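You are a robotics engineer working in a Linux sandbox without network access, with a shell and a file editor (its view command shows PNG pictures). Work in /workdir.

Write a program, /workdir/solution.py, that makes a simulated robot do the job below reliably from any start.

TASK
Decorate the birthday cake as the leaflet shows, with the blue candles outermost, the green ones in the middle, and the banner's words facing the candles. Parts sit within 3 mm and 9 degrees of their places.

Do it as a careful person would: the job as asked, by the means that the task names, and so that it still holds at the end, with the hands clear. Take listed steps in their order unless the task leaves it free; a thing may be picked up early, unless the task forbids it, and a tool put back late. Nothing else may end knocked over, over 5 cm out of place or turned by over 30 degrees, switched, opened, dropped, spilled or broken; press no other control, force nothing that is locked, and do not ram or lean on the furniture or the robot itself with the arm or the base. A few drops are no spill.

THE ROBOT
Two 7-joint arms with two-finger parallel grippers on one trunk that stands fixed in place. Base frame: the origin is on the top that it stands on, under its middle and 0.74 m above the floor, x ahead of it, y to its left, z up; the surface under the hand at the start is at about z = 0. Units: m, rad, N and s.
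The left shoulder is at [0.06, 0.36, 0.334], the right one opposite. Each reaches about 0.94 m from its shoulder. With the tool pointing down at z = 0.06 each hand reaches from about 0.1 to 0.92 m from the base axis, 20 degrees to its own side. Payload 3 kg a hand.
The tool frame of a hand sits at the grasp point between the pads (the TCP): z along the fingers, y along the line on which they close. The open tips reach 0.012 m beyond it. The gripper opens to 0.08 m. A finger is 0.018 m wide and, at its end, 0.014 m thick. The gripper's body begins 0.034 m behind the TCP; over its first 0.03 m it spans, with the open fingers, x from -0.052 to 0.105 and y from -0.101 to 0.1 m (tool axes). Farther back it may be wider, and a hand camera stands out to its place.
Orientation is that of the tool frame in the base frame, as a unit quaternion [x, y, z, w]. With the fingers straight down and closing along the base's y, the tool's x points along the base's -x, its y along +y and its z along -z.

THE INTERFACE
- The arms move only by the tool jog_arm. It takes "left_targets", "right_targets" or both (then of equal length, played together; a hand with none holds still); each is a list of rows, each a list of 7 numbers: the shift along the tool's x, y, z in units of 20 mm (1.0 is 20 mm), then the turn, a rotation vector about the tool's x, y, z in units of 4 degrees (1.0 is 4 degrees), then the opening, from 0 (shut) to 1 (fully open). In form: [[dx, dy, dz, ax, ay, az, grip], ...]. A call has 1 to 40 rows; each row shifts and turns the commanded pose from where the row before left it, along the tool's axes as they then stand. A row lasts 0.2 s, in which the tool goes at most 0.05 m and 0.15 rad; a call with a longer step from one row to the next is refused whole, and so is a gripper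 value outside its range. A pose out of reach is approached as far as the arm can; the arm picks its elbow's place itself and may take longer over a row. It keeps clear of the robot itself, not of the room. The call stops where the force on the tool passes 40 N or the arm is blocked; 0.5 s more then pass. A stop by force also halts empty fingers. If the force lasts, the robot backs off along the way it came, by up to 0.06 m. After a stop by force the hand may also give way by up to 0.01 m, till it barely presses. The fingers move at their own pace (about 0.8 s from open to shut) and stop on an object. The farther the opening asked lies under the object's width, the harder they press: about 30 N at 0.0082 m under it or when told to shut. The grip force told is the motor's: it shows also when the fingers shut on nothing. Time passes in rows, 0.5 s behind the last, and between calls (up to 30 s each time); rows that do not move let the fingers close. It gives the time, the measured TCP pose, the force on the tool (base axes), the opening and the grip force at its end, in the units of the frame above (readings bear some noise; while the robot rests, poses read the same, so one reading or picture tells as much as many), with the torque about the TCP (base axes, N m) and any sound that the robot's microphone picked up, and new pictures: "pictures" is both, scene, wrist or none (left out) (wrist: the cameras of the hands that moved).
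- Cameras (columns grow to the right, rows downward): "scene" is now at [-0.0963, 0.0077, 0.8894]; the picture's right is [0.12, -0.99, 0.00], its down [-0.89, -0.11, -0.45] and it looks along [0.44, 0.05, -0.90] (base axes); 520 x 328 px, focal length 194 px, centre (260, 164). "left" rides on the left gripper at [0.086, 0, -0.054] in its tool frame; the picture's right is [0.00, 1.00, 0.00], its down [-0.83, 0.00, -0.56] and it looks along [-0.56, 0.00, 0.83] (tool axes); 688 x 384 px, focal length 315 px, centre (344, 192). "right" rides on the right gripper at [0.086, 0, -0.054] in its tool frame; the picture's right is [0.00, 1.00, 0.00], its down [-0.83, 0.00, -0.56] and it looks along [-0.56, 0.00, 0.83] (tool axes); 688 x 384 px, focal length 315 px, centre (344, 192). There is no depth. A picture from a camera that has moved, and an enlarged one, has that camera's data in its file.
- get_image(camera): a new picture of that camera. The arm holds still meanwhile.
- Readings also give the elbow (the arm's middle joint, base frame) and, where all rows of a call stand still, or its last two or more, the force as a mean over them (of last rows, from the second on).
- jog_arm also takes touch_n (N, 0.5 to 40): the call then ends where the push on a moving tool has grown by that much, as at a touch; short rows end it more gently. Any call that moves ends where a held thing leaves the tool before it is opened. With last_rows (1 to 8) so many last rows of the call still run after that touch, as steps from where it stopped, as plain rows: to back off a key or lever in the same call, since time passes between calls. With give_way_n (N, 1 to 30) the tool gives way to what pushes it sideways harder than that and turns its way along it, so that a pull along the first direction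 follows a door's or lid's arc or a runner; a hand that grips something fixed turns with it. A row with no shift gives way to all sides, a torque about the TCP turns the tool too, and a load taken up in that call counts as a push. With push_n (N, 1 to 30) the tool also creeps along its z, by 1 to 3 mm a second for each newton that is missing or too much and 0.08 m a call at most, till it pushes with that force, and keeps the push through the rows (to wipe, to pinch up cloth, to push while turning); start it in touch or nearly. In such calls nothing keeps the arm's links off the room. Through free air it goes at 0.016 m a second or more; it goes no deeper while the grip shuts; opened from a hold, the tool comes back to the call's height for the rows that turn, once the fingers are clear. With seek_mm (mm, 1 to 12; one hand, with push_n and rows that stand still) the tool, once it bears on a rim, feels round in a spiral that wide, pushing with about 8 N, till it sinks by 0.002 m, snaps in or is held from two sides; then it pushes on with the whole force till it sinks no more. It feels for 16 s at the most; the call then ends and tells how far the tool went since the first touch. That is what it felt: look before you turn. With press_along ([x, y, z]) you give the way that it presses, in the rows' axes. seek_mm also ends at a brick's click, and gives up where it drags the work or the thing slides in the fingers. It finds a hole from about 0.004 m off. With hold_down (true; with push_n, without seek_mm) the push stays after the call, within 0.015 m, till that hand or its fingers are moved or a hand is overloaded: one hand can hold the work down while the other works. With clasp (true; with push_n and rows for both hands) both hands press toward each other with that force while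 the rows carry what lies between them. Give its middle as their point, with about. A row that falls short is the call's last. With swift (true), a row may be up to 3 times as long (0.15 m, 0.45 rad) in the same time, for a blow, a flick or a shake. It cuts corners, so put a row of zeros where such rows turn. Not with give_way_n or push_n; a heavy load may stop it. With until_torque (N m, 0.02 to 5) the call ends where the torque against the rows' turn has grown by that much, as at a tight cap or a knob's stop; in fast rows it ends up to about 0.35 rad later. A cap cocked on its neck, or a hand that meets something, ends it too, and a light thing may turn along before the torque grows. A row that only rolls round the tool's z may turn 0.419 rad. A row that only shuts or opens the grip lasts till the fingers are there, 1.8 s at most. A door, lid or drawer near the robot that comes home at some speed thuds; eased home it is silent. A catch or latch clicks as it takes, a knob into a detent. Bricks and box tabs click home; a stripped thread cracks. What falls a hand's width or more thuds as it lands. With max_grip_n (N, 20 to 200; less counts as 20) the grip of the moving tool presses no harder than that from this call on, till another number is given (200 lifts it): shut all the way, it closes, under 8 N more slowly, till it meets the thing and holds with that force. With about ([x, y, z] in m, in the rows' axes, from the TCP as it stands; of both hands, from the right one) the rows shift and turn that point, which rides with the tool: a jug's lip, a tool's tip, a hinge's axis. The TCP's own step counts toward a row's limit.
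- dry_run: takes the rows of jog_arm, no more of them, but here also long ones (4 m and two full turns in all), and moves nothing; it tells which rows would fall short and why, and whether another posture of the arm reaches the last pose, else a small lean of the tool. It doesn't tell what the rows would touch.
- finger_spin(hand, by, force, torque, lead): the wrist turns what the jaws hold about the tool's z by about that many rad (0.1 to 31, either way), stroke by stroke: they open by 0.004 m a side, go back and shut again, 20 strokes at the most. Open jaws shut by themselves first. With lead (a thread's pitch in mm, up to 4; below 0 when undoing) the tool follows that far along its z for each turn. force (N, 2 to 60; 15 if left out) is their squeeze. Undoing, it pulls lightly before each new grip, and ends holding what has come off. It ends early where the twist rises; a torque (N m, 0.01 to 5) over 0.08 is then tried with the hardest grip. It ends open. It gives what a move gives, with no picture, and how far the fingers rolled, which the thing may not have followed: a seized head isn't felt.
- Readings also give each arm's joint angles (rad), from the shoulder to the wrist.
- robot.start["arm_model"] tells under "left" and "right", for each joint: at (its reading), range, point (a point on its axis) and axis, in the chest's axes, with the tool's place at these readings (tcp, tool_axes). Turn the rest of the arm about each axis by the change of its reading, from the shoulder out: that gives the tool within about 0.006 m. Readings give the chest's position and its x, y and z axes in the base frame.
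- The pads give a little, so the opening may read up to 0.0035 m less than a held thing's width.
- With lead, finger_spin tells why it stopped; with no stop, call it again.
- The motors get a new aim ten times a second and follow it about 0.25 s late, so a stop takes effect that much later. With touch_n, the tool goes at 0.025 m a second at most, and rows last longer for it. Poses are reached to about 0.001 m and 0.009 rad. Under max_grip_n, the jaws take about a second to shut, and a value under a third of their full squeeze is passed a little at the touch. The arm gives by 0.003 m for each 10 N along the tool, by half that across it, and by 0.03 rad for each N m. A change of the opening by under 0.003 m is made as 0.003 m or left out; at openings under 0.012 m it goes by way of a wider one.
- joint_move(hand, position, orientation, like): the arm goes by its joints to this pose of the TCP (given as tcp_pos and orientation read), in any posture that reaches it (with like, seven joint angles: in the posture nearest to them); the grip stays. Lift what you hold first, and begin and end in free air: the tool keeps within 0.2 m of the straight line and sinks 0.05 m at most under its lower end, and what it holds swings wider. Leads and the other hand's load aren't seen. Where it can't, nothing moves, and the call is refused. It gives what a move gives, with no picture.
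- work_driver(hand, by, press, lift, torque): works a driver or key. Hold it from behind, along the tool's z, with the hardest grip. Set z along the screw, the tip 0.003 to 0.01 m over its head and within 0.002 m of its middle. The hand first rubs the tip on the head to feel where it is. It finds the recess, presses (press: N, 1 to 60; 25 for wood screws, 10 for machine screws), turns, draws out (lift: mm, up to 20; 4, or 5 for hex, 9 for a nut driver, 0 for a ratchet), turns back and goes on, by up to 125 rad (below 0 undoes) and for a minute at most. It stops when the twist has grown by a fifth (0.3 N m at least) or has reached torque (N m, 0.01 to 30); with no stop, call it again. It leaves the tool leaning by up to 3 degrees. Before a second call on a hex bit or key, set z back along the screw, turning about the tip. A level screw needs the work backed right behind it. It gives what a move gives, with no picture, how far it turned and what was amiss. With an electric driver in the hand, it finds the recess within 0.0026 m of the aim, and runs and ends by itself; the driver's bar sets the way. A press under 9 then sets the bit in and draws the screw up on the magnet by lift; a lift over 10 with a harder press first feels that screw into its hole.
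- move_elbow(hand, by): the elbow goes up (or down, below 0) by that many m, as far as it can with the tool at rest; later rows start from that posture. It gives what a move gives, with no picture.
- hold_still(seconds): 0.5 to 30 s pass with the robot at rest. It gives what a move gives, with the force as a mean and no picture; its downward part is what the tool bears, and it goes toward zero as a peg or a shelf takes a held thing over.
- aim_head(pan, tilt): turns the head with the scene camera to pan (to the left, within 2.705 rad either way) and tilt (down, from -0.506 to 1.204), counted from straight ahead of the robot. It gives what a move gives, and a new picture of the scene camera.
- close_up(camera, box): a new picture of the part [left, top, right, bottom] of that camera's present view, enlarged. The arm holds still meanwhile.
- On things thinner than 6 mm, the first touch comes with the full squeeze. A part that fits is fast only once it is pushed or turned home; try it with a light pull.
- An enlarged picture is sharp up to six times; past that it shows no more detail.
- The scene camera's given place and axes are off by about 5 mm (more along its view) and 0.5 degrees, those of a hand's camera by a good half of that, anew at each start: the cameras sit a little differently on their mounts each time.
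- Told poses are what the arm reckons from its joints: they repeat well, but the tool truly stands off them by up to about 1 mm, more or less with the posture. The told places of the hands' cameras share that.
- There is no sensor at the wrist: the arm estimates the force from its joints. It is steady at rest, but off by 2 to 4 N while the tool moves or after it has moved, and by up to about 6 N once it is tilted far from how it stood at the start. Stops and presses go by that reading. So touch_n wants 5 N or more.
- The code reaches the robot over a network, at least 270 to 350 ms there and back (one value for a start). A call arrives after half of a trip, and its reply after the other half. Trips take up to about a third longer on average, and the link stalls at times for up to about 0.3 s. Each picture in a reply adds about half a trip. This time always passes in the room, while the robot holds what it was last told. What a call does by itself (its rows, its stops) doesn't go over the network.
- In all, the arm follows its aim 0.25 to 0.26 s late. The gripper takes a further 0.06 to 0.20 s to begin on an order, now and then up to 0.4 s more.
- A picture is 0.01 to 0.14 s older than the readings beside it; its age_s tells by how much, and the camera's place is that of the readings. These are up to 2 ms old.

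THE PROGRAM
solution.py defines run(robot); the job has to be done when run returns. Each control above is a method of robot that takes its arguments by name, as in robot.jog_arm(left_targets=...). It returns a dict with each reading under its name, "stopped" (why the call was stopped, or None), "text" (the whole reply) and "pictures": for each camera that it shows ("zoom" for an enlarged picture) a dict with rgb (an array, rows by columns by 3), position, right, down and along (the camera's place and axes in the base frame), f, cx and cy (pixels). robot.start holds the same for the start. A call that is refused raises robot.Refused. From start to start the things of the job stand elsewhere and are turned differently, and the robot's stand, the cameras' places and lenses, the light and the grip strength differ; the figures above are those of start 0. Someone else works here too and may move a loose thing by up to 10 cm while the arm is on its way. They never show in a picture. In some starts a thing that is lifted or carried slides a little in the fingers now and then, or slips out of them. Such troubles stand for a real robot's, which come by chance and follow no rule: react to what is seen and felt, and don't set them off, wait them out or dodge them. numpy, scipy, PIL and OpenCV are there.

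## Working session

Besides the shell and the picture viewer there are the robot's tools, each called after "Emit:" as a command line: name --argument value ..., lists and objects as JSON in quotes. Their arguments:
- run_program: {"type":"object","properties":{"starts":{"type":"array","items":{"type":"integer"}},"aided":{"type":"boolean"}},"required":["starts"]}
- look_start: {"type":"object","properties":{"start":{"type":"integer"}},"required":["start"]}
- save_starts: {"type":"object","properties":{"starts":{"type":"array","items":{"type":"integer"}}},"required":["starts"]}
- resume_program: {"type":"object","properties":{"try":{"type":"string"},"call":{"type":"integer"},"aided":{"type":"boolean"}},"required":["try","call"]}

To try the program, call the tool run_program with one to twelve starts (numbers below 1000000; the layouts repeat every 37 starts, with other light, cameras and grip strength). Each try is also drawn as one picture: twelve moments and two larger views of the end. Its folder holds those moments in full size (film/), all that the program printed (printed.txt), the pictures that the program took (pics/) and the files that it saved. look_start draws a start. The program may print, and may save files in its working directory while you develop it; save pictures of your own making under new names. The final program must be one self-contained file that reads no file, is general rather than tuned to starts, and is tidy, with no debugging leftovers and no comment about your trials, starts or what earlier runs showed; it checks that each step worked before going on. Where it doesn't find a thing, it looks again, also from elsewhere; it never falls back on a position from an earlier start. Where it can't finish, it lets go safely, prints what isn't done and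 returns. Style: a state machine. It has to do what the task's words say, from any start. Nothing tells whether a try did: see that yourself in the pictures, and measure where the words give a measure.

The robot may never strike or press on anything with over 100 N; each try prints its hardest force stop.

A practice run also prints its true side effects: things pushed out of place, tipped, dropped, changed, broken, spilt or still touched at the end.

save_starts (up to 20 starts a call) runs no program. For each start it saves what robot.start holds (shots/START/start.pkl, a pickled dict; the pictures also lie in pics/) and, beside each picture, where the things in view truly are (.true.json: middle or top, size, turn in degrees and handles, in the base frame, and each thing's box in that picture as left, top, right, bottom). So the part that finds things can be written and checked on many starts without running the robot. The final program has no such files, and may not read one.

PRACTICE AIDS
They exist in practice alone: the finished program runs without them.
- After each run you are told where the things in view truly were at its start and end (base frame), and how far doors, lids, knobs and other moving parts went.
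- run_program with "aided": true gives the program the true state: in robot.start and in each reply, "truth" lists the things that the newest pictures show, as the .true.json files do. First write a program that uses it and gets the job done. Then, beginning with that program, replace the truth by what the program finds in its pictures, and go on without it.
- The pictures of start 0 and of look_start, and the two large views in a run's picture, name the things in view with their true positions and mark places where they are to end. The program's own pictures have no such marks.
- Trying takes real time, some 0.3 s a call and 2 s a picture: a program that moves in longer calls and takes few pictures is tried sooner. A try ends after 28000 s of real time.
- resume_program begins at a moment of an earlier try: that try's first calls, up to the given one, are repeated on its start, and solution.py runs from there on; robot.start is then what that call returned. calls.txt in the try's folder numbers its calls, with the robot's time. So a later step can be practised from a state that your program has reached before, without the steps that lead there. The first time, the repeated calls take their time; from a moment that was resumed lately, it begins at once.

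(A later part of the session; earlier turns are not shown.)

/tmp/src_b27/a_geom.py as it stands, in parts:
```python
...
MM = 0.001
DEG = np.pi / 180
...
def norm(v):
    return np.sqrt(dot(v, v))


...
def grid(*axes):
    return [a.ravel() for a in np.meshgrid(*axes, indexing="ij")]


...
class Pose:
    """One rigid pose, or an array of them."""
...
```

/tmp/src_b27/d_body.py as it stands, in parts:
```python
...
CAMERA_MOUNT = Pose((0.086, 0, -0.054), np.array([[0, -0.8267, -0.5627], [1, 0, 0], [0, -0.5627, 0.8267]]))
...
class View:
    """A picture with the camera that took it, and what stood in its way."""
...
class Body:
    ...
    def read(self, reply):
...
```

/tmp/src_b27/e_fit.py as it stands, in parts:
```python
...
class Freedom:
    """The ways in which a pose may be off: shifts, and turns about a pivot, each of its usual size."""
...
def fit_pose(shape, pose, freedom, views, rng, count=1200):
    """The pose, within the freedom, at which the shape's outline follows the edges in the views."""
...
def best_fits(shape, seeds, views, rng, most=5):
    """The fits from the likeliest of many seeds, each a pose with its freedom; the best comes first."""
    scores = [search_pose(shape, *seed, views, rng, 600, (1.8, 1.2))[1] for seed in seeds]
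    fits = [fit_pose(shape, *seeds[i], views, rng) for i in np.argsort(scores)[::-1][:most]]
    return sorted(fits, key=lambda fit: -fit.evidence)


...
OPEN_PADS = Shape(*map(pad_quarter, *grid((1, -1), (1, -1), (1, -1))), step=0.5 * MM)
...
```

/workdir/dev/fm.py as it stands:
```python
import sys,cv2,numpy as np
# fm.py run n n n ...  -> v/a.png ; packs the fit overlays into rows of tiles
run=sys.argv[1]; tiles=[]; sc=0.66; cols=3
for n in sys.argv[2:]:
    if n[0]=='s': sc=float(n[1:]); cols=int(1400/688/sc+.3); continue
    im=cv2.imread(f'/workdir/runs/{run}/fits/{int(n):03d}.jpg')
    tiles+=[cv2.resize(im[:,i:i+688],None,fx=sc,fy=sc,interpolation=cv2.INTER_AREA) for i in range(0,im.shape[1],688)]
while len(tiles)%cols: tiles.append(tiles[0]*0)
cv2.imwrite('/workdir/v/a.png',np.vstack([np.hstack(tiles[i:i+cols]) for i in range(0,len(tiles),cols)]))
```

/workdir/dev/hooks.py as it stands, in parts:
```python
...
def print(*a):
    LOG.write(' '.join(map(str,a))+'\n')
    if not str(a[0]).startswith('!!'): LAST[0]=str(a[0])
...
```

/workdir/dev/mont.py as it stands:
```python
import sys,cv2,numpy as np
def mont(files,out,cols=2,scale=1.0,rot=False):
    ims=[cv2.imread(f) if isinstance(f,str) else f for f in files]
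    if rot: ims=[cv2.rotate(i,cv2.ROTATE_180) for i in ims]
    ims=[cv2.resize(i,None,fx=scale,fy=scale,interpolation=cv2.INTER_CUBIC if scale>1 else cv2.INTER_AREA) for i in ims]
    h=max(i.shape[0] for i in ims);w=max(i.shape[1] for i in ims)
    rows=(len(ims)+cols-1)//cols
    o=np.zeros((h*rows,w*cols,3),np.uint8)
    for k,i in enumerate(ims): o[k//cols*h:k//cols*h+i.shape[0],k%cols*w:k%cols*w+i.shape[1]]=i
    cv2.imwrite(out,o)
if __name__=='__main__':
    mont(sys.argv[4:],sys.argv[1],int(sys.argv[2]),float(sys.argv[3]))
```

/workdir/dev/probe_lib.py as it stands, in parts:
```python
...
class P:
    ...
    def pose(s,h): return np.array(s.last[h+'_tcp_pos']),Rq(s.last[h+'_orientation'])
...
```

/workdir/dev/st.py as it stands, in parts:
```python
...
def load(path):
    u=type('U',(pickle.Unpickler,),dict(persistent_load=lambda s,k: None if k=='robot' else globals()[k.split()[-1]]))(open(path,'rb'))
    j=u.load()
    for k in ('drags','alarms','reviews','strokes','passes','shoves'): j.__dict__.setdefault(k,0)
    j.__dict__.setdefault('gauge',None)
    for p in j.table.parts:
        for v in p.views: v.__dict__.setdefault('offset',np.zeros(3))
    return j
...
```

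```bash
cd /workdir; show(){ awk -v a=$2 -v b=$3 '/^== /{split($3,x,"="); c=x[2]} c>=a && c<=b {print substr($0,1,165)}' runs/027_start$1/log.txt | grep -av "move \|stay wood\|refit_board\|== recover\|== choose\|== plan\|TROUBLE"; }; show 119 478 565 | grep -av "n=1 d=\[0. 0. 0.\] g=[1-9]" | grep -a -v "register\|measure_held\|fit_seated" | head -48; echo; show 119 690 735 | grep -av "n=1 d=\[0. 0. 0.\] g=[1-9]" | head -44
```

```text
== approach call=480 t=996 real=2820 cpu=337 pics=207 seat=the white candle holder at (-18.4, -68.6) mm
  reach right w=14 lean=90 cost=9.4 at=[95.7 75.1 19.6] z=[-0.26, -0.33, -0.91]
  fit#197 measure_part candle holder q=0.93 sup=[0.93, 0.93] seen=[105, 136] strain=1.5 d=[1.4 2.5 0.2] rot=0.0 at=[97.5 91.   7.9] tilt=68.3
    [488] jog right n=2 d=[-21.2 -11.   44. ] g=24.0 open=24.5 F=[-0.8 -2.2  3. ] 
  fit#198 measure_part candle holder q=0.94 sup=[0.93, 0.94, 0.93] seen=[105, 102, 136] strain=0.8 d=[ 0.2  0.3 -0.1] rot=0.0 at=[97.7 91.3  7.6] tilt=68.3
    [490] jog right n=10 d=[-0.6 -0.5 49.6] g=24.0 open=24.2 F=[-0.5 -0.9  4.9] 
    [491] jog right n=1 d=[0. 0. 0.] g=0.0 open=20.4 F=[-0.7 -0.5  2.3] 
    [493] jog right n=4 d=[  0.6  -0.5 -48.9] g=26.4 open=26.4 F=[-1.3 -2.5 -1.1] 
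the right hand did not get hold of the candle holder
== approach call=493 t=1024 real=2891 cpu=364 pics=210 seat=the white candle holder at (-18.4, -68.6) mm
  reach left w=4 lean=90 cost=4.3 at=[142.8 -38.9  18.6] z=[-0.29, 0.15, -0.94]
  fit#199 measure_part candle holder q=0.93 sup=[0.93, 0.94] seen=[115, 136] strain=1.3 d=[1.2 0.3 0.4] rot=0.3 at=[150.4 -40.7  13.1] tilt=108.7
    [502] jog left n=2 d=[-16.6  -1.   46.3] g=16.0 open=16.3 F=[-0.8  0.9  0. ] 
  fit#200 measure_part candle holder q=0.93 sup=[0.93, 0.92, 0.94] seen=[115, 113, 136] strain=1.6 d=[-0.  -0.1  0.8] rot=0.1 at=[150.5 -40.9  13.4] tilt=108.6
    [504] jog left n=10 d=[-0.3 -0.2 50. ] g=16.0 open=16.3 F=[1.  1.1 0.3] 
    [505] jog left n=1 d=[0. 0. 0.] g=0.0 open=2.6 F=[1.  1.  0.4] 
    [506] jog left n=8 d=[ 25.4   3.4 -75.8] g=0.0 open=2.6 F=[-0.2  0.9 -1.3] 
== carry call=506 t=1072 real=2959 cpu=368 pics=213 seat=the white candle holder at (-18.4, -68.6) mm
== hand_over call=507 t=1072 real=2961 cpu=368 pics=214 seat=the white candle holder at (-18.4, -68.6) mm
    [513] jog right n=3 d=[-6.8  2.3 44.9] g=24.0 open=23.5 F=[ 0.9  1.5 -0.1] 
    [516] jog right n=7 d=[ 0.7 -0.6 30.8] g=24.0 open=23.5 F=[-0.5 -0.5  2.2] 
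    [517] jog right n=1 d=[0. 0. 0.] g=0.0 open=20.2 F=[-1.8 -0.3  2.2] 
    [519] jog right n=2 d=[ -0.8   1.3 -30.4] g=26.2 open=26.2 F=[-1.7  2.5 -0.8] 
the right hand did not get hold of the candle holder
== hand_over call=519 t=1096 real=3020 cpu=370 pics=218 seat=the white candle holder at (-18.4, -68.6) mm
    [528] jog right n=3 d=[-3. -3. 44.] g=24.0 open=23.0 F=[-1.5 -0.7 -0.7] 
    [531] jog right n=7 d=[ 0.8 -0.6 30.1] g=24.0 open=23.0 F=[-2.  -1.7 -1.8] 
    [532] jog right n=1 d=[0. 0. 0.] g=0.0 open=13.0 F=[-3.1 -2.3  1.6] 
    [534] jog left n=4 d=[ -0.1   0.  -50. ] g=16.0 open=15.6 F=[-0.6  1.  -0.1] 
== carry call=534 t=1124 real=3090 cpu=373 pics=222 seat=the white candle holder at (-18.4, -68.6) mm
== align call=535 t=1124 real=3093 cpu=374 pics=223 seat=the white candle holder at (-18.4, -68.6) mm
  reach right w=14 lean=14 cost=0.6 at=[ 266.6 -146.9  108.6] z=[-0.23, -0.04, -0.97]
  stay pink 15 0.74
  stay pink 24 0.96
    [542] jog right n=4 d=[-18.4   1.   53.3] g=0.0 open=13.0 F=[0.8 1.4 1. ] 
== insert call=544 t=1136 real=3134 cpu=376 pics=229 seat=the white candle holder at (-18.4, -68.6) mm
    [545] jog right n=10 d=[-2.6 -0.2  9.2] g=0.0 open=13.0 F=[-0.4  2.3  2. ] 
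    [546] jog right n=7 d=[-3.4  0.2 15.6] g=0.0 open=13.0 F=[0.5 0.  2.1] 
    [548] jog right n=4 d=[  0.1  -0.1 -50. ] g=24.0 open=24.0 F=[-2.1 -1.6 -2. ] 
== check call=548 t=1145 real=3154 cpu=376 pics=229 seat=the white candle holder at (-18.4, -68.6) mm
    [551] jog right n=3 d=[ 13.2   0.  -48.2] g=24.0 open=24.0 F=[-2.   0.8 -0.6] 
the white candle holder at (-18.4, -68.6) mm is in place
  truth [] mine [ 268.3 -144.4   82.4]
== approach call=551 t=1148 real=3188 cpu=388 pics=231 seat=the white candle holder at (18.4, -68.6) mm
  reach right w=14 lean=90 cost=10.2 at=[97.2 78.  19.5] z=[-0.26, -0.33, -0.91]
  fit#211 measure_part candle holder q=0.84 sup=[0.82, 0.86] seen=[104, 135] strain=2.0 d=[ 0.1 -0.9 -0.1] rot=2.9 at=[97.8 90.5  7.6] tilt=65.9
    [558] jog right n=2 d=[-21.7 -10.6  44.9] g=24.0 open=24.0 F=[-0.5 -1.3  0.6] 
  fit#212 measure_part candle holder q=0.85 sup=[0.91, 0.9, 0.77] seen=[104, 104, 136] strain=1.9 d=[-0.6  0.3 -0. ] rot=1.7 at=[97.2 90.8  7.9] tilt=67.6

== drag call=690 t=1512 real=4149 cpu=538 pics=279 seat=the white candle holder at (68.6, -18.4) mm
    [691] jog right n=16 d=[ -4.9 -49.3  -6.5] g=0.0 open=20.4 F=[-1.2 -1.7  0.5] 
    [693] jog right n=6 d=[ 21.6   6.4 -76.8] g=34.0 open=34.3 F=[-0.3 -0.2 -1.3] 
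  fit#247 fit_loose candle holder q=0.91 sup=[0.91] seen=[101] strain=1.0 d=[0. 0. 0.] rot=0.0 at=[146.5  75.6   7.7] tilt=68.9
== approach call=695 t=1525 real=4205 cpu=558 pics=281 seat=the white candle holder at (68.6, -18.4) mm
  reach right w=14 lean=66 cost=2.6 at=[137.9  60.9  17.4] z=[0.06, 0.02, -1.0]
  fit#248 measure_part candle holder q=0.91 sup=[0.92, 0.91] seen=[96, 101] strain=0.5 d=[-0.2  0.1 -0.1] rot=0.1 at=[146.3  75.7   7.7] tilt=69.0
    [700] jog right n=2 d=[ 2.5  2.9 50. ] g=24.0 open=23.8 F=[ 0.6 -1.6  0. ] 
  fit#249 measure_part candle holder q=0.92 sup=[0.92, 0.94, 0.91] seen=[96, 86, 101] strain=0.7 d=[-0.1  0.  -0.2] rot=0.1 at=[146.2  75.7   7.6] tilt=69.1
    [702] jog right n=11 d=[ 0.4  0.2 50. ] g=24.0 open=23.8 F=[ 0.1 -2.   1. ] 
    [703] jog right n=1 d=[0. 0. 0.] g=0.0 open=20.4 F=[ 0.3 -2.1  0.9] 
    [705] jog right n=4 d=[  0.2  -0.7 -49.6] g=26.4 open=26.4 F=[ 0.5 -0.1 -1.8] 
the right hand did not get hold of the candle holder
== approach call=705 t=1554 real=4313 cpu=580 pics=284 seat=the white candle holder at (68.6, -18.4) mm
  reach right w=14 lean=66 cost=2.9 at=[137.6  60.9  17.3] z=[0.06, 0.03, -1.0]
  fit#250 measure_part candle holder q=0.91 sup=[0.91, 0.91] seen=[96, 101] strain=2.0 d=[-0.8  0.6 -0.1] rot=0.1 at=[145.3  76.2   7.7] tilt=69.1
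    [710] jog right n=2 d=[ 2.5  3.1 49.9] g=24.0 open=23.5 F=[ 0.6 -0.6 -0.4] 
  fit#251 measure_part candle holder q=0.92 sup=[0.9, 0.95, 0.91] seen=[96, 86, 101] strain=2.5 d=[-0.6  0.3 -0.2] rot=0.2 at=[144.7  76.4   7.5] tilt=69.2
    [712] jog right n=10 d=[ 0.3  0.7 49.7] g=24.0 open=23.5 F=[-1.  -0.3  0.8] 
    [713] jog right n=1 d=[0. 0. 0.] g=0.0 open=20.6 F=[-1.  -0.5  1. ] 
    [715] jog right n=4 d=[ -0.1  -0.9 -49. ] g=26.6 open=26.6 F=[-0.4 -0.7 -0.5] 
the right hand did not get hold of the candle holder
== approach call=715 t=1589 real=4385 cpu=599 pics=287 seat=the white candle holder at (68.6, -18.4) mm
  reach right w=14 lean=66 cost=3.9 at=[136.2  61.6  17.2] z=[0.06, 0.03, -1.0]
  fit#252 measure_part candle holder q=0.92 sup=[0.93, 0.91] seen=[96, 101] strain=2.7 d=[ 0.2  0.1 -0.1] rot=0.1 at=[144.8  76.4   7.7] tilt=69.1
    [720] jog right n=2 d=[ 2.5  1.8 50. ] g=24.0 open=23.5 F=[-0.5 -0.1  0. ] 
  fit#253 measure_part candle holder q=0.93 sup=[0.93, 0.94, 0.91] seen=[96, 86, 101] strain=3.1 d=[-0.5  0.2 -0.2] rot=0.2 at=[144.2  76.6   7.6] tilt=69.0
    [722] jog right n=10 d=[-0.   0.8 49.3] g=24.0 open=23.5 F=[-0.3 -2.2  1.2] 
    [723] jog right n=1 d=[0. 0. 0.] g=0.0 open=20.4 F=[-0.3 -2.3  1. ] 
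    [725] jog right n=4 d=[ -0.4  -1.3 -48.2] g=26.4 open=26.4 F=[-0.5 -2.2 -0.7] 
the right hand did not get hold of the candle holder
== survey call=725 t=1620 real=4426 cpu=600 pics=290 seat=the white candle holder at (68.6, -18.4) mm
  fit#254 calibrate_camera pads q=0.53 sup=[0.54, 0.52] seen=[94, 98] strain=2.4 d=[0.7 4.  1.1] rot=0.2 at=[0.7 4.  4.4] tilt=0.1
  fit#255 fit_cake hole q=0.54 sup=[0.54] seen=[1422] strain=0.4 d=[0. 0. 0.] rot=0.0 at=[ 326.8 -155.2  135.3] tilt=0.0
  fit#257 other_board board q=0.93 sup=[0.85, 0.96, 0.93] seen=[302, 738, 774] strain=1.9 d=[0. 0. 0.] rot=0.0 at=[356.3 158.9  14.8] tilt=0.0
```

```bash
cd /workdir; for d in runs/026_* runs/027_*; do echo -n "${d#runs/} "; grep -a calibrate_camera $d/log.txt | sed 's/.*q=\([0-9.]*\).*strain=\([0-9.]*\) d=\(\[[^]]*\]\).*/q\1 s\2 \3/' | tr '\n' ' '; echo; done; grep -a calibrate runs/027_start119/log.txt | cut -c1-150; python dev/fm.py 027_start119 1 254 249
```

```text
026_start20 q0.63 s1.0 [-1.1 -1.6  1.8] q0.64 s1.1 [ 1.3 -0.  -3.8] 
026_start21 q0.64 s1.3 [ 0.5  1.9 -0.7] q0.62 s1.5 [ 3.4  0.1 -2.8] 
026_start22 q0.62 s1.0 [-0.2  1.5 -1.3] q0.63 s2.0 [0.2 2.8 3.2] 
026_start23 q0.62 s2.3 [-0.9 -2.4 -4.4] q0.62 s0.8 [ 0.3  0.3 -1.4] 
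026_start24 q0.59 s2.2 [-1.2 -0.7 -4.1] q0.64 s2.6 [ 2.8 -3.2  1.2] 
026_start25 q0.60 s1.3 [-2.4 -0.3  0.4] q0.62 s1.9 [-4.  -2.1  4.1] 
026_start26 q0.63 s0.6 [0.  0.5 1.5] q0.67 s0.7 [-0.3 -1.2 -0.4] 
026_start27 q0.57 s2.1 [-0.2 -1.4 -4.3] q0.64 s0.8 [-0.7  1.4  0.3] 
026_start28 q0.64 s1.2 [-0.5 -1.9  0.3] q0.65 s1.2 [-1.9  0.8 -0.8] 
026_start29 q0.62 s0.7 [-0.  -0.5  0.8] q0.66 s2.5 [ 2.9 -4.  -2.7] 
026_start30 q0.63 s2.1 [-4.2  1.5  5. ] q0.64 s1.8 [ 0.8 -2.6  1.7] 
026_start31 q0.57 s1.0 [-2.4  0.4  1.2] q0.64 s1.6 [ 3.6  0.6 -1.1] 
027_start112 q0.65 s2.0 [ 1.6 -0.3  3.7] q0.66 s1.8 [ 0.3 -0.5  4.3] 
027_start115 q0.61 s1.7 [-2.2 -0.8 -1.7] q0.65 s1.6 [-2.6 -0.6  4.9] 
027_start119 q0.40 s2.7 [ 3.8  2.5 -0.5] q0.62 s1.4 [ 0.2  1.3 -1.9] q0.53 s2.4 [0.7 4.  1.1] 
027_start120 q0.59 s1.0 [ 1.8 -0.8 -2.9] q0.61 s0.8 [0.6 0.3 0.5] 
027_start124 q0.53 s1.4 [ 1.7 -0.4 -4.7] q0.63 s1.5 [-2.7 -1.8  4. ] 
027_start55 q0.60 s0.9 [ 0.8 -1.1 -2.4] q0.63 s0.4 [-0.4 -0.  -0.2] 
027_start57 q0.63 s1.8 [-1.4  2.9  0. ] q0.68 s1.1 [-0.5 -1.5 -0.7] 
027_start58 q0.43 s1.3 [-1.  -0.3  2.9] q0.61 s1.7 [ 0.4 -1.3  3.5] 
027_start60 q0.63 s1.7 [-1.5 -0.2  5.3] q0.67 s2.2 [-0.6 -2.8 -3.5] 
027_start62 q0.61 s2.0 [-1.3 -2.3 -2.7] q0.60 s1.4 [-2.9 -0.2  1.9] 
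027_start63 q0.63 s0.7 [1.2 0.5 0.4] q0.66 s2.0 [-2.   1.3 -1.8] 
027_start64 q0.58 s1.0 [-2.4 -0.6  2.3] q0.62 s2.4 [ 0.1  0.  -5.1] 
  fit#1 calibrate_camera pads q=0.40 sup=[0.35, 0.45] seen=[95, 98] strain=2.7 d=[ 3.8  2.5 -0.5] rot=0.3 at=[3.8 2.5 2.7] tilt=0.2
  fit#2 calibrate_camera pads q=0.62 sup=[0.58, 0.66] seen=[96, 97] strain=1.4 d=[ 0.2  1.3 -1.9] rot=0.3 at=[0.2 1.3 1.3] tilt=0.1
  fit#254 calibrate_camera pads q=0.53 sup=[0.54, 0.52] seen=[94, 98] strain=2.4 d=[0.7 4.  1.1] rot=0.2 at=[0.7 4.  4.4] tilt=0.1
```

View /workdir/v/a.png

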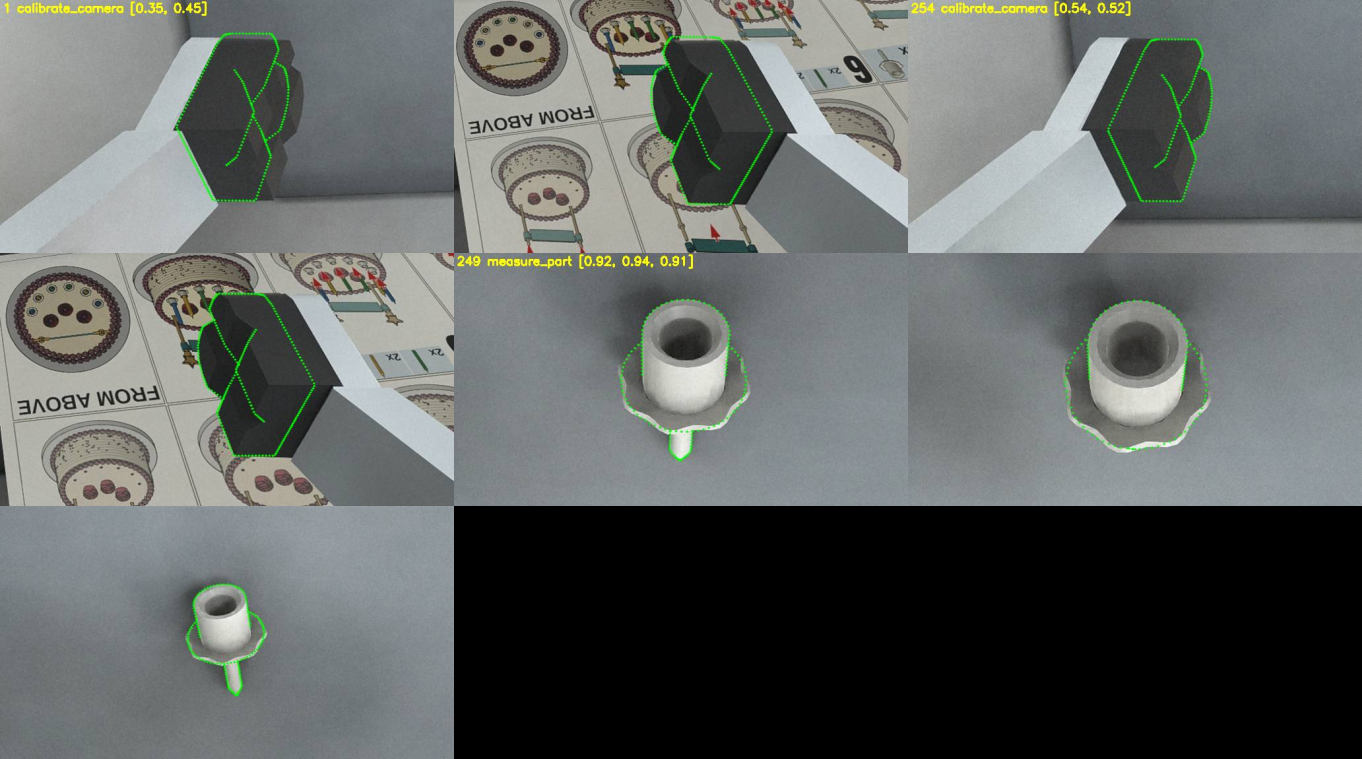

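```bash
cd /workdir; grep -n "def picture" -A22 src/d_body.py; ls runs/027_start119/pics | head -24 | tr '\n' ' '; cat runs/027_start119/pics/006_zoom.json; head -22 runs/027_start119/calls.txt | cut -c1-150
```

```text
206:    def picture(self, hand, box=None):
207-        if box is None:
208-            return self.view_from(hand, self.robot.get_image(camera=hand)["pictures"][hand])
209-        reply = self.robot.close_up(camera=hand, box=[int(round(v)) for v in box])
210-        return self.view_from(hand, reply["pictures"]["zoom"])
211-
212-    def close_up(self, hand, points, margin):
213-        """An enlarged picture of the hand's camera that takes in the points and a margin round them."""
214-        view, size = View(self.camera(hand), FOCAL_LENGTH, PICTURE_SIZE / 2), PICTURE_SIZE
215-        points = np.atleast_2d(points)
216-        pixels = view.project(points)
217-        low, high = pixels.min(0), pixels.max(0)
218-        share = ((high - low + 2 * margin * view.scale_at(points.mean(0))) / size).max()
219-        half = np.clip(share, 1 / 6, 1) * size / 2
220-        middle = np.clip((low + high) / 2, half, size - half)
221-        return self.picture(hand, [*(middle - half), *(middle + half)])
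222-
223-
224-def view_poses(target, eyes, rng, spread=0.7):
225-    """Tool poses that put the hand's camera at the eyes, with the target somewhere in its clear field."""
226-    count = len(eyes)
227-    ray = unit(np.stack([rng.uniform(-0.9, 0.9, count) * spread, rng.uniform(-0.6, 0.3, count) * spread,
228-                         np.ones(count)], -1))
000_left.json 000_left.png 000_right.json 000_right.png 000_scene.json 000_scene.png 006_zoom.json 006_zoom.png 007_zoom.json 007_zoom.png 008_right.json 008_right.png 011_zoom.json 011_zoom.png 012_zoom.json 012_zoom.png 014_left.json 014_left.png 015_zoom.json 015_zoom.png 018_left.json 018_left.png 019_zoom.json 019_zoom.png {"position": [0.3266, -0.3812, 0.5646], "right": [0.0568, 0.9982, -0.0213], "down": [0.984, -0.0524, 0.1703], "along": [0.1689, -0.0307, -0.9852], "f": 974.7, "cx": 789.9, "cy": -210.6, "age_s": 0.047}1 1.3 s jog_arm
2 2.7 s jog_arm
3 4.5 s joint_move
4 5.5 s jog_arm
5 5.9 s close_up
6 6.3 s close_up
7 7.3 s get_image
8 9.2 s joint_move
9 10.2 s jog_arm
10 10.5 s close_up
11 11.0 s close_up
12 11.8 s get_image
13 12.8 s close_up
14 16.0 s joint_move
15 16.3 s get_image
16 21.0 s close_up
17 21.6 s close_up
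18 24.2 s close_up
19 26.7 s close_up
20 29.5 s close_up
21 32.7 s close_up
22 36.0 s close_up
```

```bash
cd /workdir; sed -n 190,205p src/d_body.py; cat > dev/t_cal.py <<'E'
# t_cal.py : camera calibration on saved pad pictures
exec(open('/workdir/dev/lib.py').read())
def pad_views(d):
    out=[]
    for f in sorted(glob.glob(d+'/pics/*_zoom.json'),key=lambda s:int(os.path.basename(s).split('_')[0])):
        j=json.load(open(f))
        if j['cy']<-150 and 900<j['f']<1050 and (abs(j['cx']-789.9)<3 or j['cx']<-200):
            im=cv2.imread(f[:-4]+'png')
            if im is None or im.shape[1]>500: continue
            v=View(CAMERA_MOUNT,j['f'],np.array([j['cx'],j['cy']])-.5,im[:,:,::-1].copy()); v.doubt=0.0; out.append(v)
    return [out[i:i+2] for i in range(0,len(out)-1,2)]
if __name__=='__main__':
    freedom = Freedom(CAMERA_MOUNT.p, MM * (CAMERA_MOUNT.R * (1.8, 1.8, 4)).T, [0.25 * DEG * CAMERA_MOUNT.z])
    for d in sys.argv[1:]:
        for views in pad_views('/workdir/runs/'+d):
            rng=np.random.default_rng(1); t=time.time()
            fits=[fit_pose(OPEN_PADS,Pose(),freedom,views,rng,3000) for _ in range(6)]
            print(d,[(round(f.quality,2),(f.pose.p/MM).round(1).tolist()) for f in fits],round(time.time()-t,1))
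E
python dev/t_cal.py 027_start119 027_start58 027_start124
```

```text
        if reply["stopped"]:
            raise Trouble(f"the {hand} arm was stopped on its way: {reply['stopped']}")
        return True

    def view_from(self, hand, picture):
        """The picture's own axes are fresher than the last reading; its place is taken from that reading."""
        axes = np.stack([picture["right"], picture["down"], picture["along"]], -1)
        self.tool[hand] = Pose(self.tool[hand].p, Rotation.from_matrix(axes).as_matrix() @ CAMERA_MOUNT.R.T)
        centre = np.array([picture["cx"], picture["cy"]]) - 0.5
        view = View(self.camera(hand), picture["f"], centre, picture["rgb"])
        view.cast = self.cast[hand]
        return view

    def camera(self, hand):
        return self.tool[hand] @ CAMERA_MOUNT @ self.mount_error[hand]
```

```bash
cd /workdir; for n in 006 007 011 012; do cat runs/027_start119/pics/${n}_zoom.json | sed 's/.*"f"/"f"/'; python -c "import cv2;print(cv2.imread('runs/027_start119/pics/${n}_zoom.png').shape)"; done; for n in 006 007; do cat runs/027_start58/pics/${n}_zoom.json | sed 's/.*"f"/"f"/'; echo; done
```

```text
"f": 974.7, "cx": 789.9, "cy": -210.6, "age_s": 0.047}(384, 688, 3)
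"f": 974.7, "cx": -101.9, "cy": -210.6, "age_s": 0.05}(384, 688, 3)
"f": 974.7, "cx": 789.9, "cy": -210.6, "age_s": 0.028}(384, 688, 3)
"f": 974.7, "cx": -101.9, "cy": -210.6, "age_s": 0.041}(384, 688, 3)
"f": 974.7, "cx": 789.9, "cy": -210.6, "age_s": 0.042}
"f": 974.7, "cx": -101.9, "cy": -210.6, "age_s": 0.038}
```

```bash
cd /workdir; sed -i "s/if j\['cy'\]<-150 and 900<j\['f'\]<1050 and (abs(j\['cx'\]-789.9)<3 or j\['cx'\]<-200):/if abs(j['cy']+210.6)<1 and (abs(j['cx']-789.9)<1 or abs(j['cx']+101.9)<1):/; s/if im is None or im.shape\[1\]>500: continue/if im is None: continue/" dev/t_cal.py; python dev/t_cal.py 027_start119 027_start58 027_start124
```

```text
027_start119 [(np.float64(0.6), [0.8, 3.9, 1.1]), (np.float64(0.35), [-1.5, -0.5, 3.1]), (np.float64(0.39), [3.8, 2.5, -0.6]), (np.float64(0.6), [0.8, 3.9, 1.1]), (np.float64(0.4), [3.8, 2.6, -0.5]), (np.float64(0.35), [-1.5, -0.5, 3.1])] 0.9
027_start119 [(np.float64(0.62), [0.2, 1.3, -1.9]), (np.float64(0.62), [0.2, 1.3, -1.9]), (np.float64(0.62), [0.2, 1.3, -1.9]), (np.float64(0.62), [0.2, 1.3, -1.9]), (np.float64(0.62), [0.2, 1.3, -1.9]), (np.float64(0.62), [0.2, 1.3, -1.9])] 1.1
027_start119 [(np.float64(0.53), [0.7, 4.0, 1.1]), (np.float64(0.53), [0.7, 4.0, 1.1]), (np.float64(0.53), [0.7, 4.0, 1.1]), (np.float64(0.53), [0.7, 4.0, 1.1]), (np.float64(0.53), [0.7, 4.0, 1.1]), (np.float64(0.53), [0.7, 4.0, 1.1])] 1.2
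027_start58 [(np.float64(0.43), [-1.0, -0.3, 2.9]), (np.float64(0.43), [-1.0, -0.3, 2.9]), (np.float64(0.43), [-1.0, -0.3, 2.9]), (np.float64(0.43), [-1.0, -0.3, 2.9]), (np.float64(0.43), [-1.0, -0.3, 2.9]), (np.float64(0.58), [-4.1, 1.0, 4.6])] 1.2
027_start58 [(np.float64(0.61), [0.4, -1.3, 3.5]), (np.float64(0.61), [0.4, -1.3, 3.5]), (np.float64(0.61), [0.4, -1.3, 3.5]), (np.float64(0.61), [0.4, -1.3, 3.5]), (np.float64(0.61), [0.4, -1.3, 3.5]), (np.float64(0.61), [0.4, -1.3, 3.5])] 1.2
027_start124 [(np.float64(0.54), [1.8, -0.4, -4.7]), (np.float64(0.54), [1.8, -0.4, -4.7]), (np.float64(0.54), [1.8, -0.4, -4.7]), (np.float64(0.53), [1.7, -0.4, -4.7]), (np.float64(0.54), [1.8, -0.4, -4.7]), (np.float64(0.54), [1.7, -0.4, -4.7])] 1.2
027_start124 [(np.float64(0.63), [-2.7, -1.8, 4.0]), (np.float64(0.63), [-2.7, -1.8, 4.0]), (np.float64(0.63), [-2.7, -1.8, 4.0]), (np.float64(0.63), [-2.7, -1.8, 4.0]), (np.float64(0.63), [-2.7, -1.8, 4.0]), (np.float64(0.63), [-2.7, -1.8, 4.0])] 1.2
```

```bash
cd /workdir; cat > /tmp/t3.py <<'E'
__name__='x'
exec(open('/workdir/dev/t_cal.py').read())
def cal(views,rng):
    freedom = Freedom(CAMERA_MOUNT.p, MM * (CAMERA_MOUNT.R * (1.2, 1.2, 3)).T, [0.25 * DEG * CAMERA_MOUNT.z])
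    shifts = MM*np.stack(grid(np.arange(-4,5,2.),np.arange(-4,5,2.),np.array([-4.,0,4])),-1) @ CAMERA_MOUNT.R.T
    return best_fits(OPEN_PADS,[(Pose(s),freedom) for s in shifts],views,rng,20)
old = Freedom(CAMERA_MOUNT.p, MM * (CAMERA_MOUNT.R * (1.8, 1.8, 4)).T, [0.25 * DEG * CAMERA_MOUNT.z])
for d in sys.argv[1:]:
    for views in pad_views(d):
        rng=np.random.default_rng(1); t=time.time()
        o=fit_pose(OPEN_PADS,Pose(),old,views,rng,3000)
        fits=cal(views,rng); b=fits[0]
        same=sum(norm(f.pose.p-b.pose.p)<.7*MM for f in fits); nxt=max([f.quality for f in fits if norm(f.pose.p-b.pose.p)>1.2*MM],default=0)
        print(d[5:],f'old {o.quality:.2f} new {b.quality:.2f} diff {norm(o.pose.p-b.pose.p)/MM:.1f} hits {same} rival {nxt:.2f}',(CAMERA_MOUNT.R.T@b.pose.p/MM).round(1),round(time.time()-t,1),flush=True)
E
export OMP_NUM_THREADS=1; (timeout 560 python /tmp/t3.py runs/026_* > /tmp/c26.txt &) ; timeout 560 python /tmp/t3.py runs/027_* > /tmp/c27.txt; sleep 5; cat /tmp/c26.txt /tmp/c27.txt
```

```text
026_start20 old 0.63 new 0.63 diff 0.0 hits 18 rival 0.44 [-1.6 -0.1  2. ] 3.9
026_start20 old 0.64 new 0.64 diff 0.0 hits 19 rival 0.30 [-0.   1.1 -3.9] 5.1
026_start21 old 0.64 new 0.64 diff 0.0 hits 19 rival 0.44 [ 1.9 -0.  -0.9] 4.2
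026_start21 old 0.62 new 0.63 diff 0.0 hits 20 rival 0.00 [ 0.1 -1.3 -4.3] 4.1
026_start22 old 0.62 new 0.62 diff 0.0 hits 12 rival 0.45 [ 1.5  0.9 -1. ] 4.5
026_start22 old 0.63 new 0.63 diff 0.0 hits 17 rival 0.45 [ 2.8 -2.   2.5] 4.6
026_start23 old 0.63 new 0.63 diff 0.0 hits 16 rival 0.44 [-2.4  3.2 -3.1] 5.1
026_start23 old 0.62 new 0.63 diff 0.0 hits 18 rival 0.44 [ 0.2  0.5 -1.4] 4.1
026_start24 old 0.58 new 0.60 diff 0.0 hits 17 rival 0.43 [-0.7  3.3 -2.7] 5.2
026_start24 old 0.64 new 0.65 diff 0.0 hits 18 rival 0.44 [-3.2 -3.  -0.6] 5.3
026_start25 old 0.60 new 0.60 diff 0.0 hits 19 rival 0.42 [-0.3  1.8  1.7] 5.2
026_start25 old 0.62 new 0.62 diff 0.0 hits 15 rival 0.42 [-2.1  1.   5.6] 5.4
026_start26 old 0.63 new 0.63 diff 0.0 hits 18 rival 0.43 [ 0.5 -0.9  1.2] 5.2
026_start26 old 0.67 new 0.67 diff 0.0 hits 19 rival 0.44 [-1.2  0.5 -0.1] 5.2
026_start27 old 0.57 new 0.57 diff 0.0 hits 16 rival 0.41 [-1.4  2.6 -3.5] 5.7
026_start27 old 0.64 new 0.63 diff 0.0 hits 19 rival 0.43 [1.4 0.4 0.6] 4.6
026_start28 old 0.64 new 0.65 diff 0.0 hits 20 rival 0.00 [-1.9  0.2  0.6] 4.8
026_start28 old 0.65 new 0.65 diff 0.0 hits 15 rival 0.46 [0.8 2.  0.4] 4.7
026_start29 old 0.62 new 0.62 diff 0.0 hits 19 rival 0.44 [-0.5 -0.4  0.7] 4.6
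026_start29 old 0.67 new 0.67 diff 0.0 hits 17 rival 0.45 [-4.  -0.9 -3.9] 4.9
026_start30 old 0.63 new 0.63 diff 0.0 hits 9 rival 0.50 [1.5 0.7 6.4] 5.0
026_start30 old 0.64 new 0.65 diff 0.0 hits 16 rival 0.46 [-2.6 -1.6  1. ] 4.7
026_start31 old 0.57 new 0.57 diff 0.0 hits 9 rival 0.42 [0.4 1.4 2.3] 4.9
026_start31 old 0.64 new 0.64 diff 0.0 hits 19 rival 0.39 [ 0.6 -2.4 -2.9] 4.8
027_start112 old 0.65 new 0.65 diff 0.0 hits 17 rival 0.47 [-0.3 -3.4  2.2] 5.3
027_start112 old 0.66 new 0.66 diff 0.0 hits 18 rival 0.46 [-0.5 -2.7  3.4] 4.9
027_start115 old 0.61 new 0.61 diff 0.0 hits 15 rival 0.45 [-0.8  2.8 -0.2] 4.1
027_start115 old 0.65 new 0.65 diff 0.0 hits 17 rival 0.47 [-0.6 -0.5  5.5] 4.4
027_start119 old 0.60 new 0.60 diff 0.0 hits 9 rival 0.42 [ 3.9 -1.3  0.5] 4.7
027_start119 old 0.62 new 0.62 diff 0.0 hits 20 rival 0.00 [ 1.3  0.9 -1.7] 3.8
027_start119 old 0.53 new 0.53 diff 0.0 hits 11 rival 0.40 [ 4.  -1.3  0.5] 3.5
027_start120 old 0.58 new 0.59 diff 0.0 hits 19 rival 0.41 [-0.8  0.1 -3.4] 5.2
027_start120 old 0.61 new 0.61 diff 0.0 hits 16 rival 0.42 [ 0.3 -0.8  0.1] 5.3
027_start124 old 0.54 new 0.54 diff 0.0 hits 11 rival 0.39 [-0.4  1.2 -4.8] 4.2
027_start124 old 0.63 new 0.62 diff 0.0 hits 14 rival 0.45 [-1.8 -0.   4.8] 3.7
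027_start55 old 0.60 new 0.61 diff 0.0 hits 7 rival 0.49 [-1.1  0.7 -2.4] 4.6
027_start55 old 0.63 new 0.63 diff 0.0 hits 20 rival 0.00 [-0.   0.4  0.1] 5.1
027_start57 old 0.63 new 0.63 diff 0.0 hits 15 rival 0.45 [2.9 1.2 0.8] 5.2
027_start57 old 0.68 new 0.68 diff 0.0 hits 20 rival 0.00 [-1.5  0.8 -0.3] 5.3
027_start58 old 0.43 new 0.57 diff 3.8 hits 4 rival 0.44 [1.  0.8 6.2] 5.3
027_start58 old 0.61 new 0.61 diff 0.0 hits 20 rival 0.00 [-1.3 -2.3  2.6] 5.5
027_start60 old 0.63 new 0.63 diff 0.0 hits 16 rival 0.44 [-0.2 -1.7  5.2] 4.9
027_start60 old 0.67 new 0.67 diff 0.0 hits 20 rival 0.00 [-2.8  2.5 -2.6] 4.8
027_start62 old 0.61 new 0.62 diff 0.0 hits 16 rival 0.43 [-2.3  2.6 -1.6] 4.0
027_start62 old 0.60 new 0.60 diff 0.0 hits 16 rival 0.43 [-0.2  1.3  3.2] 4.3
027_start63 old 0.63 new 0.64 diff 0.0 hits 18 rival 0.45 [ 0.5 -1.2 -0.3] 4.4
027_start63 old 0.65 new 0.66 diff 0.0 hits 18 rival 0.47 [ 1.3  2.7 -0.4] 4.5
027_start64 old 0.58 new 0.58 diff 0.0 hits 17 rival 0.41 [-0.6  0.7  3.2] 4.8
027_start64 old 0.62 new 0.63 diff 0.0 hits 20 rival 0.00 [ 0.   2.8 -4.3] 4.9
```

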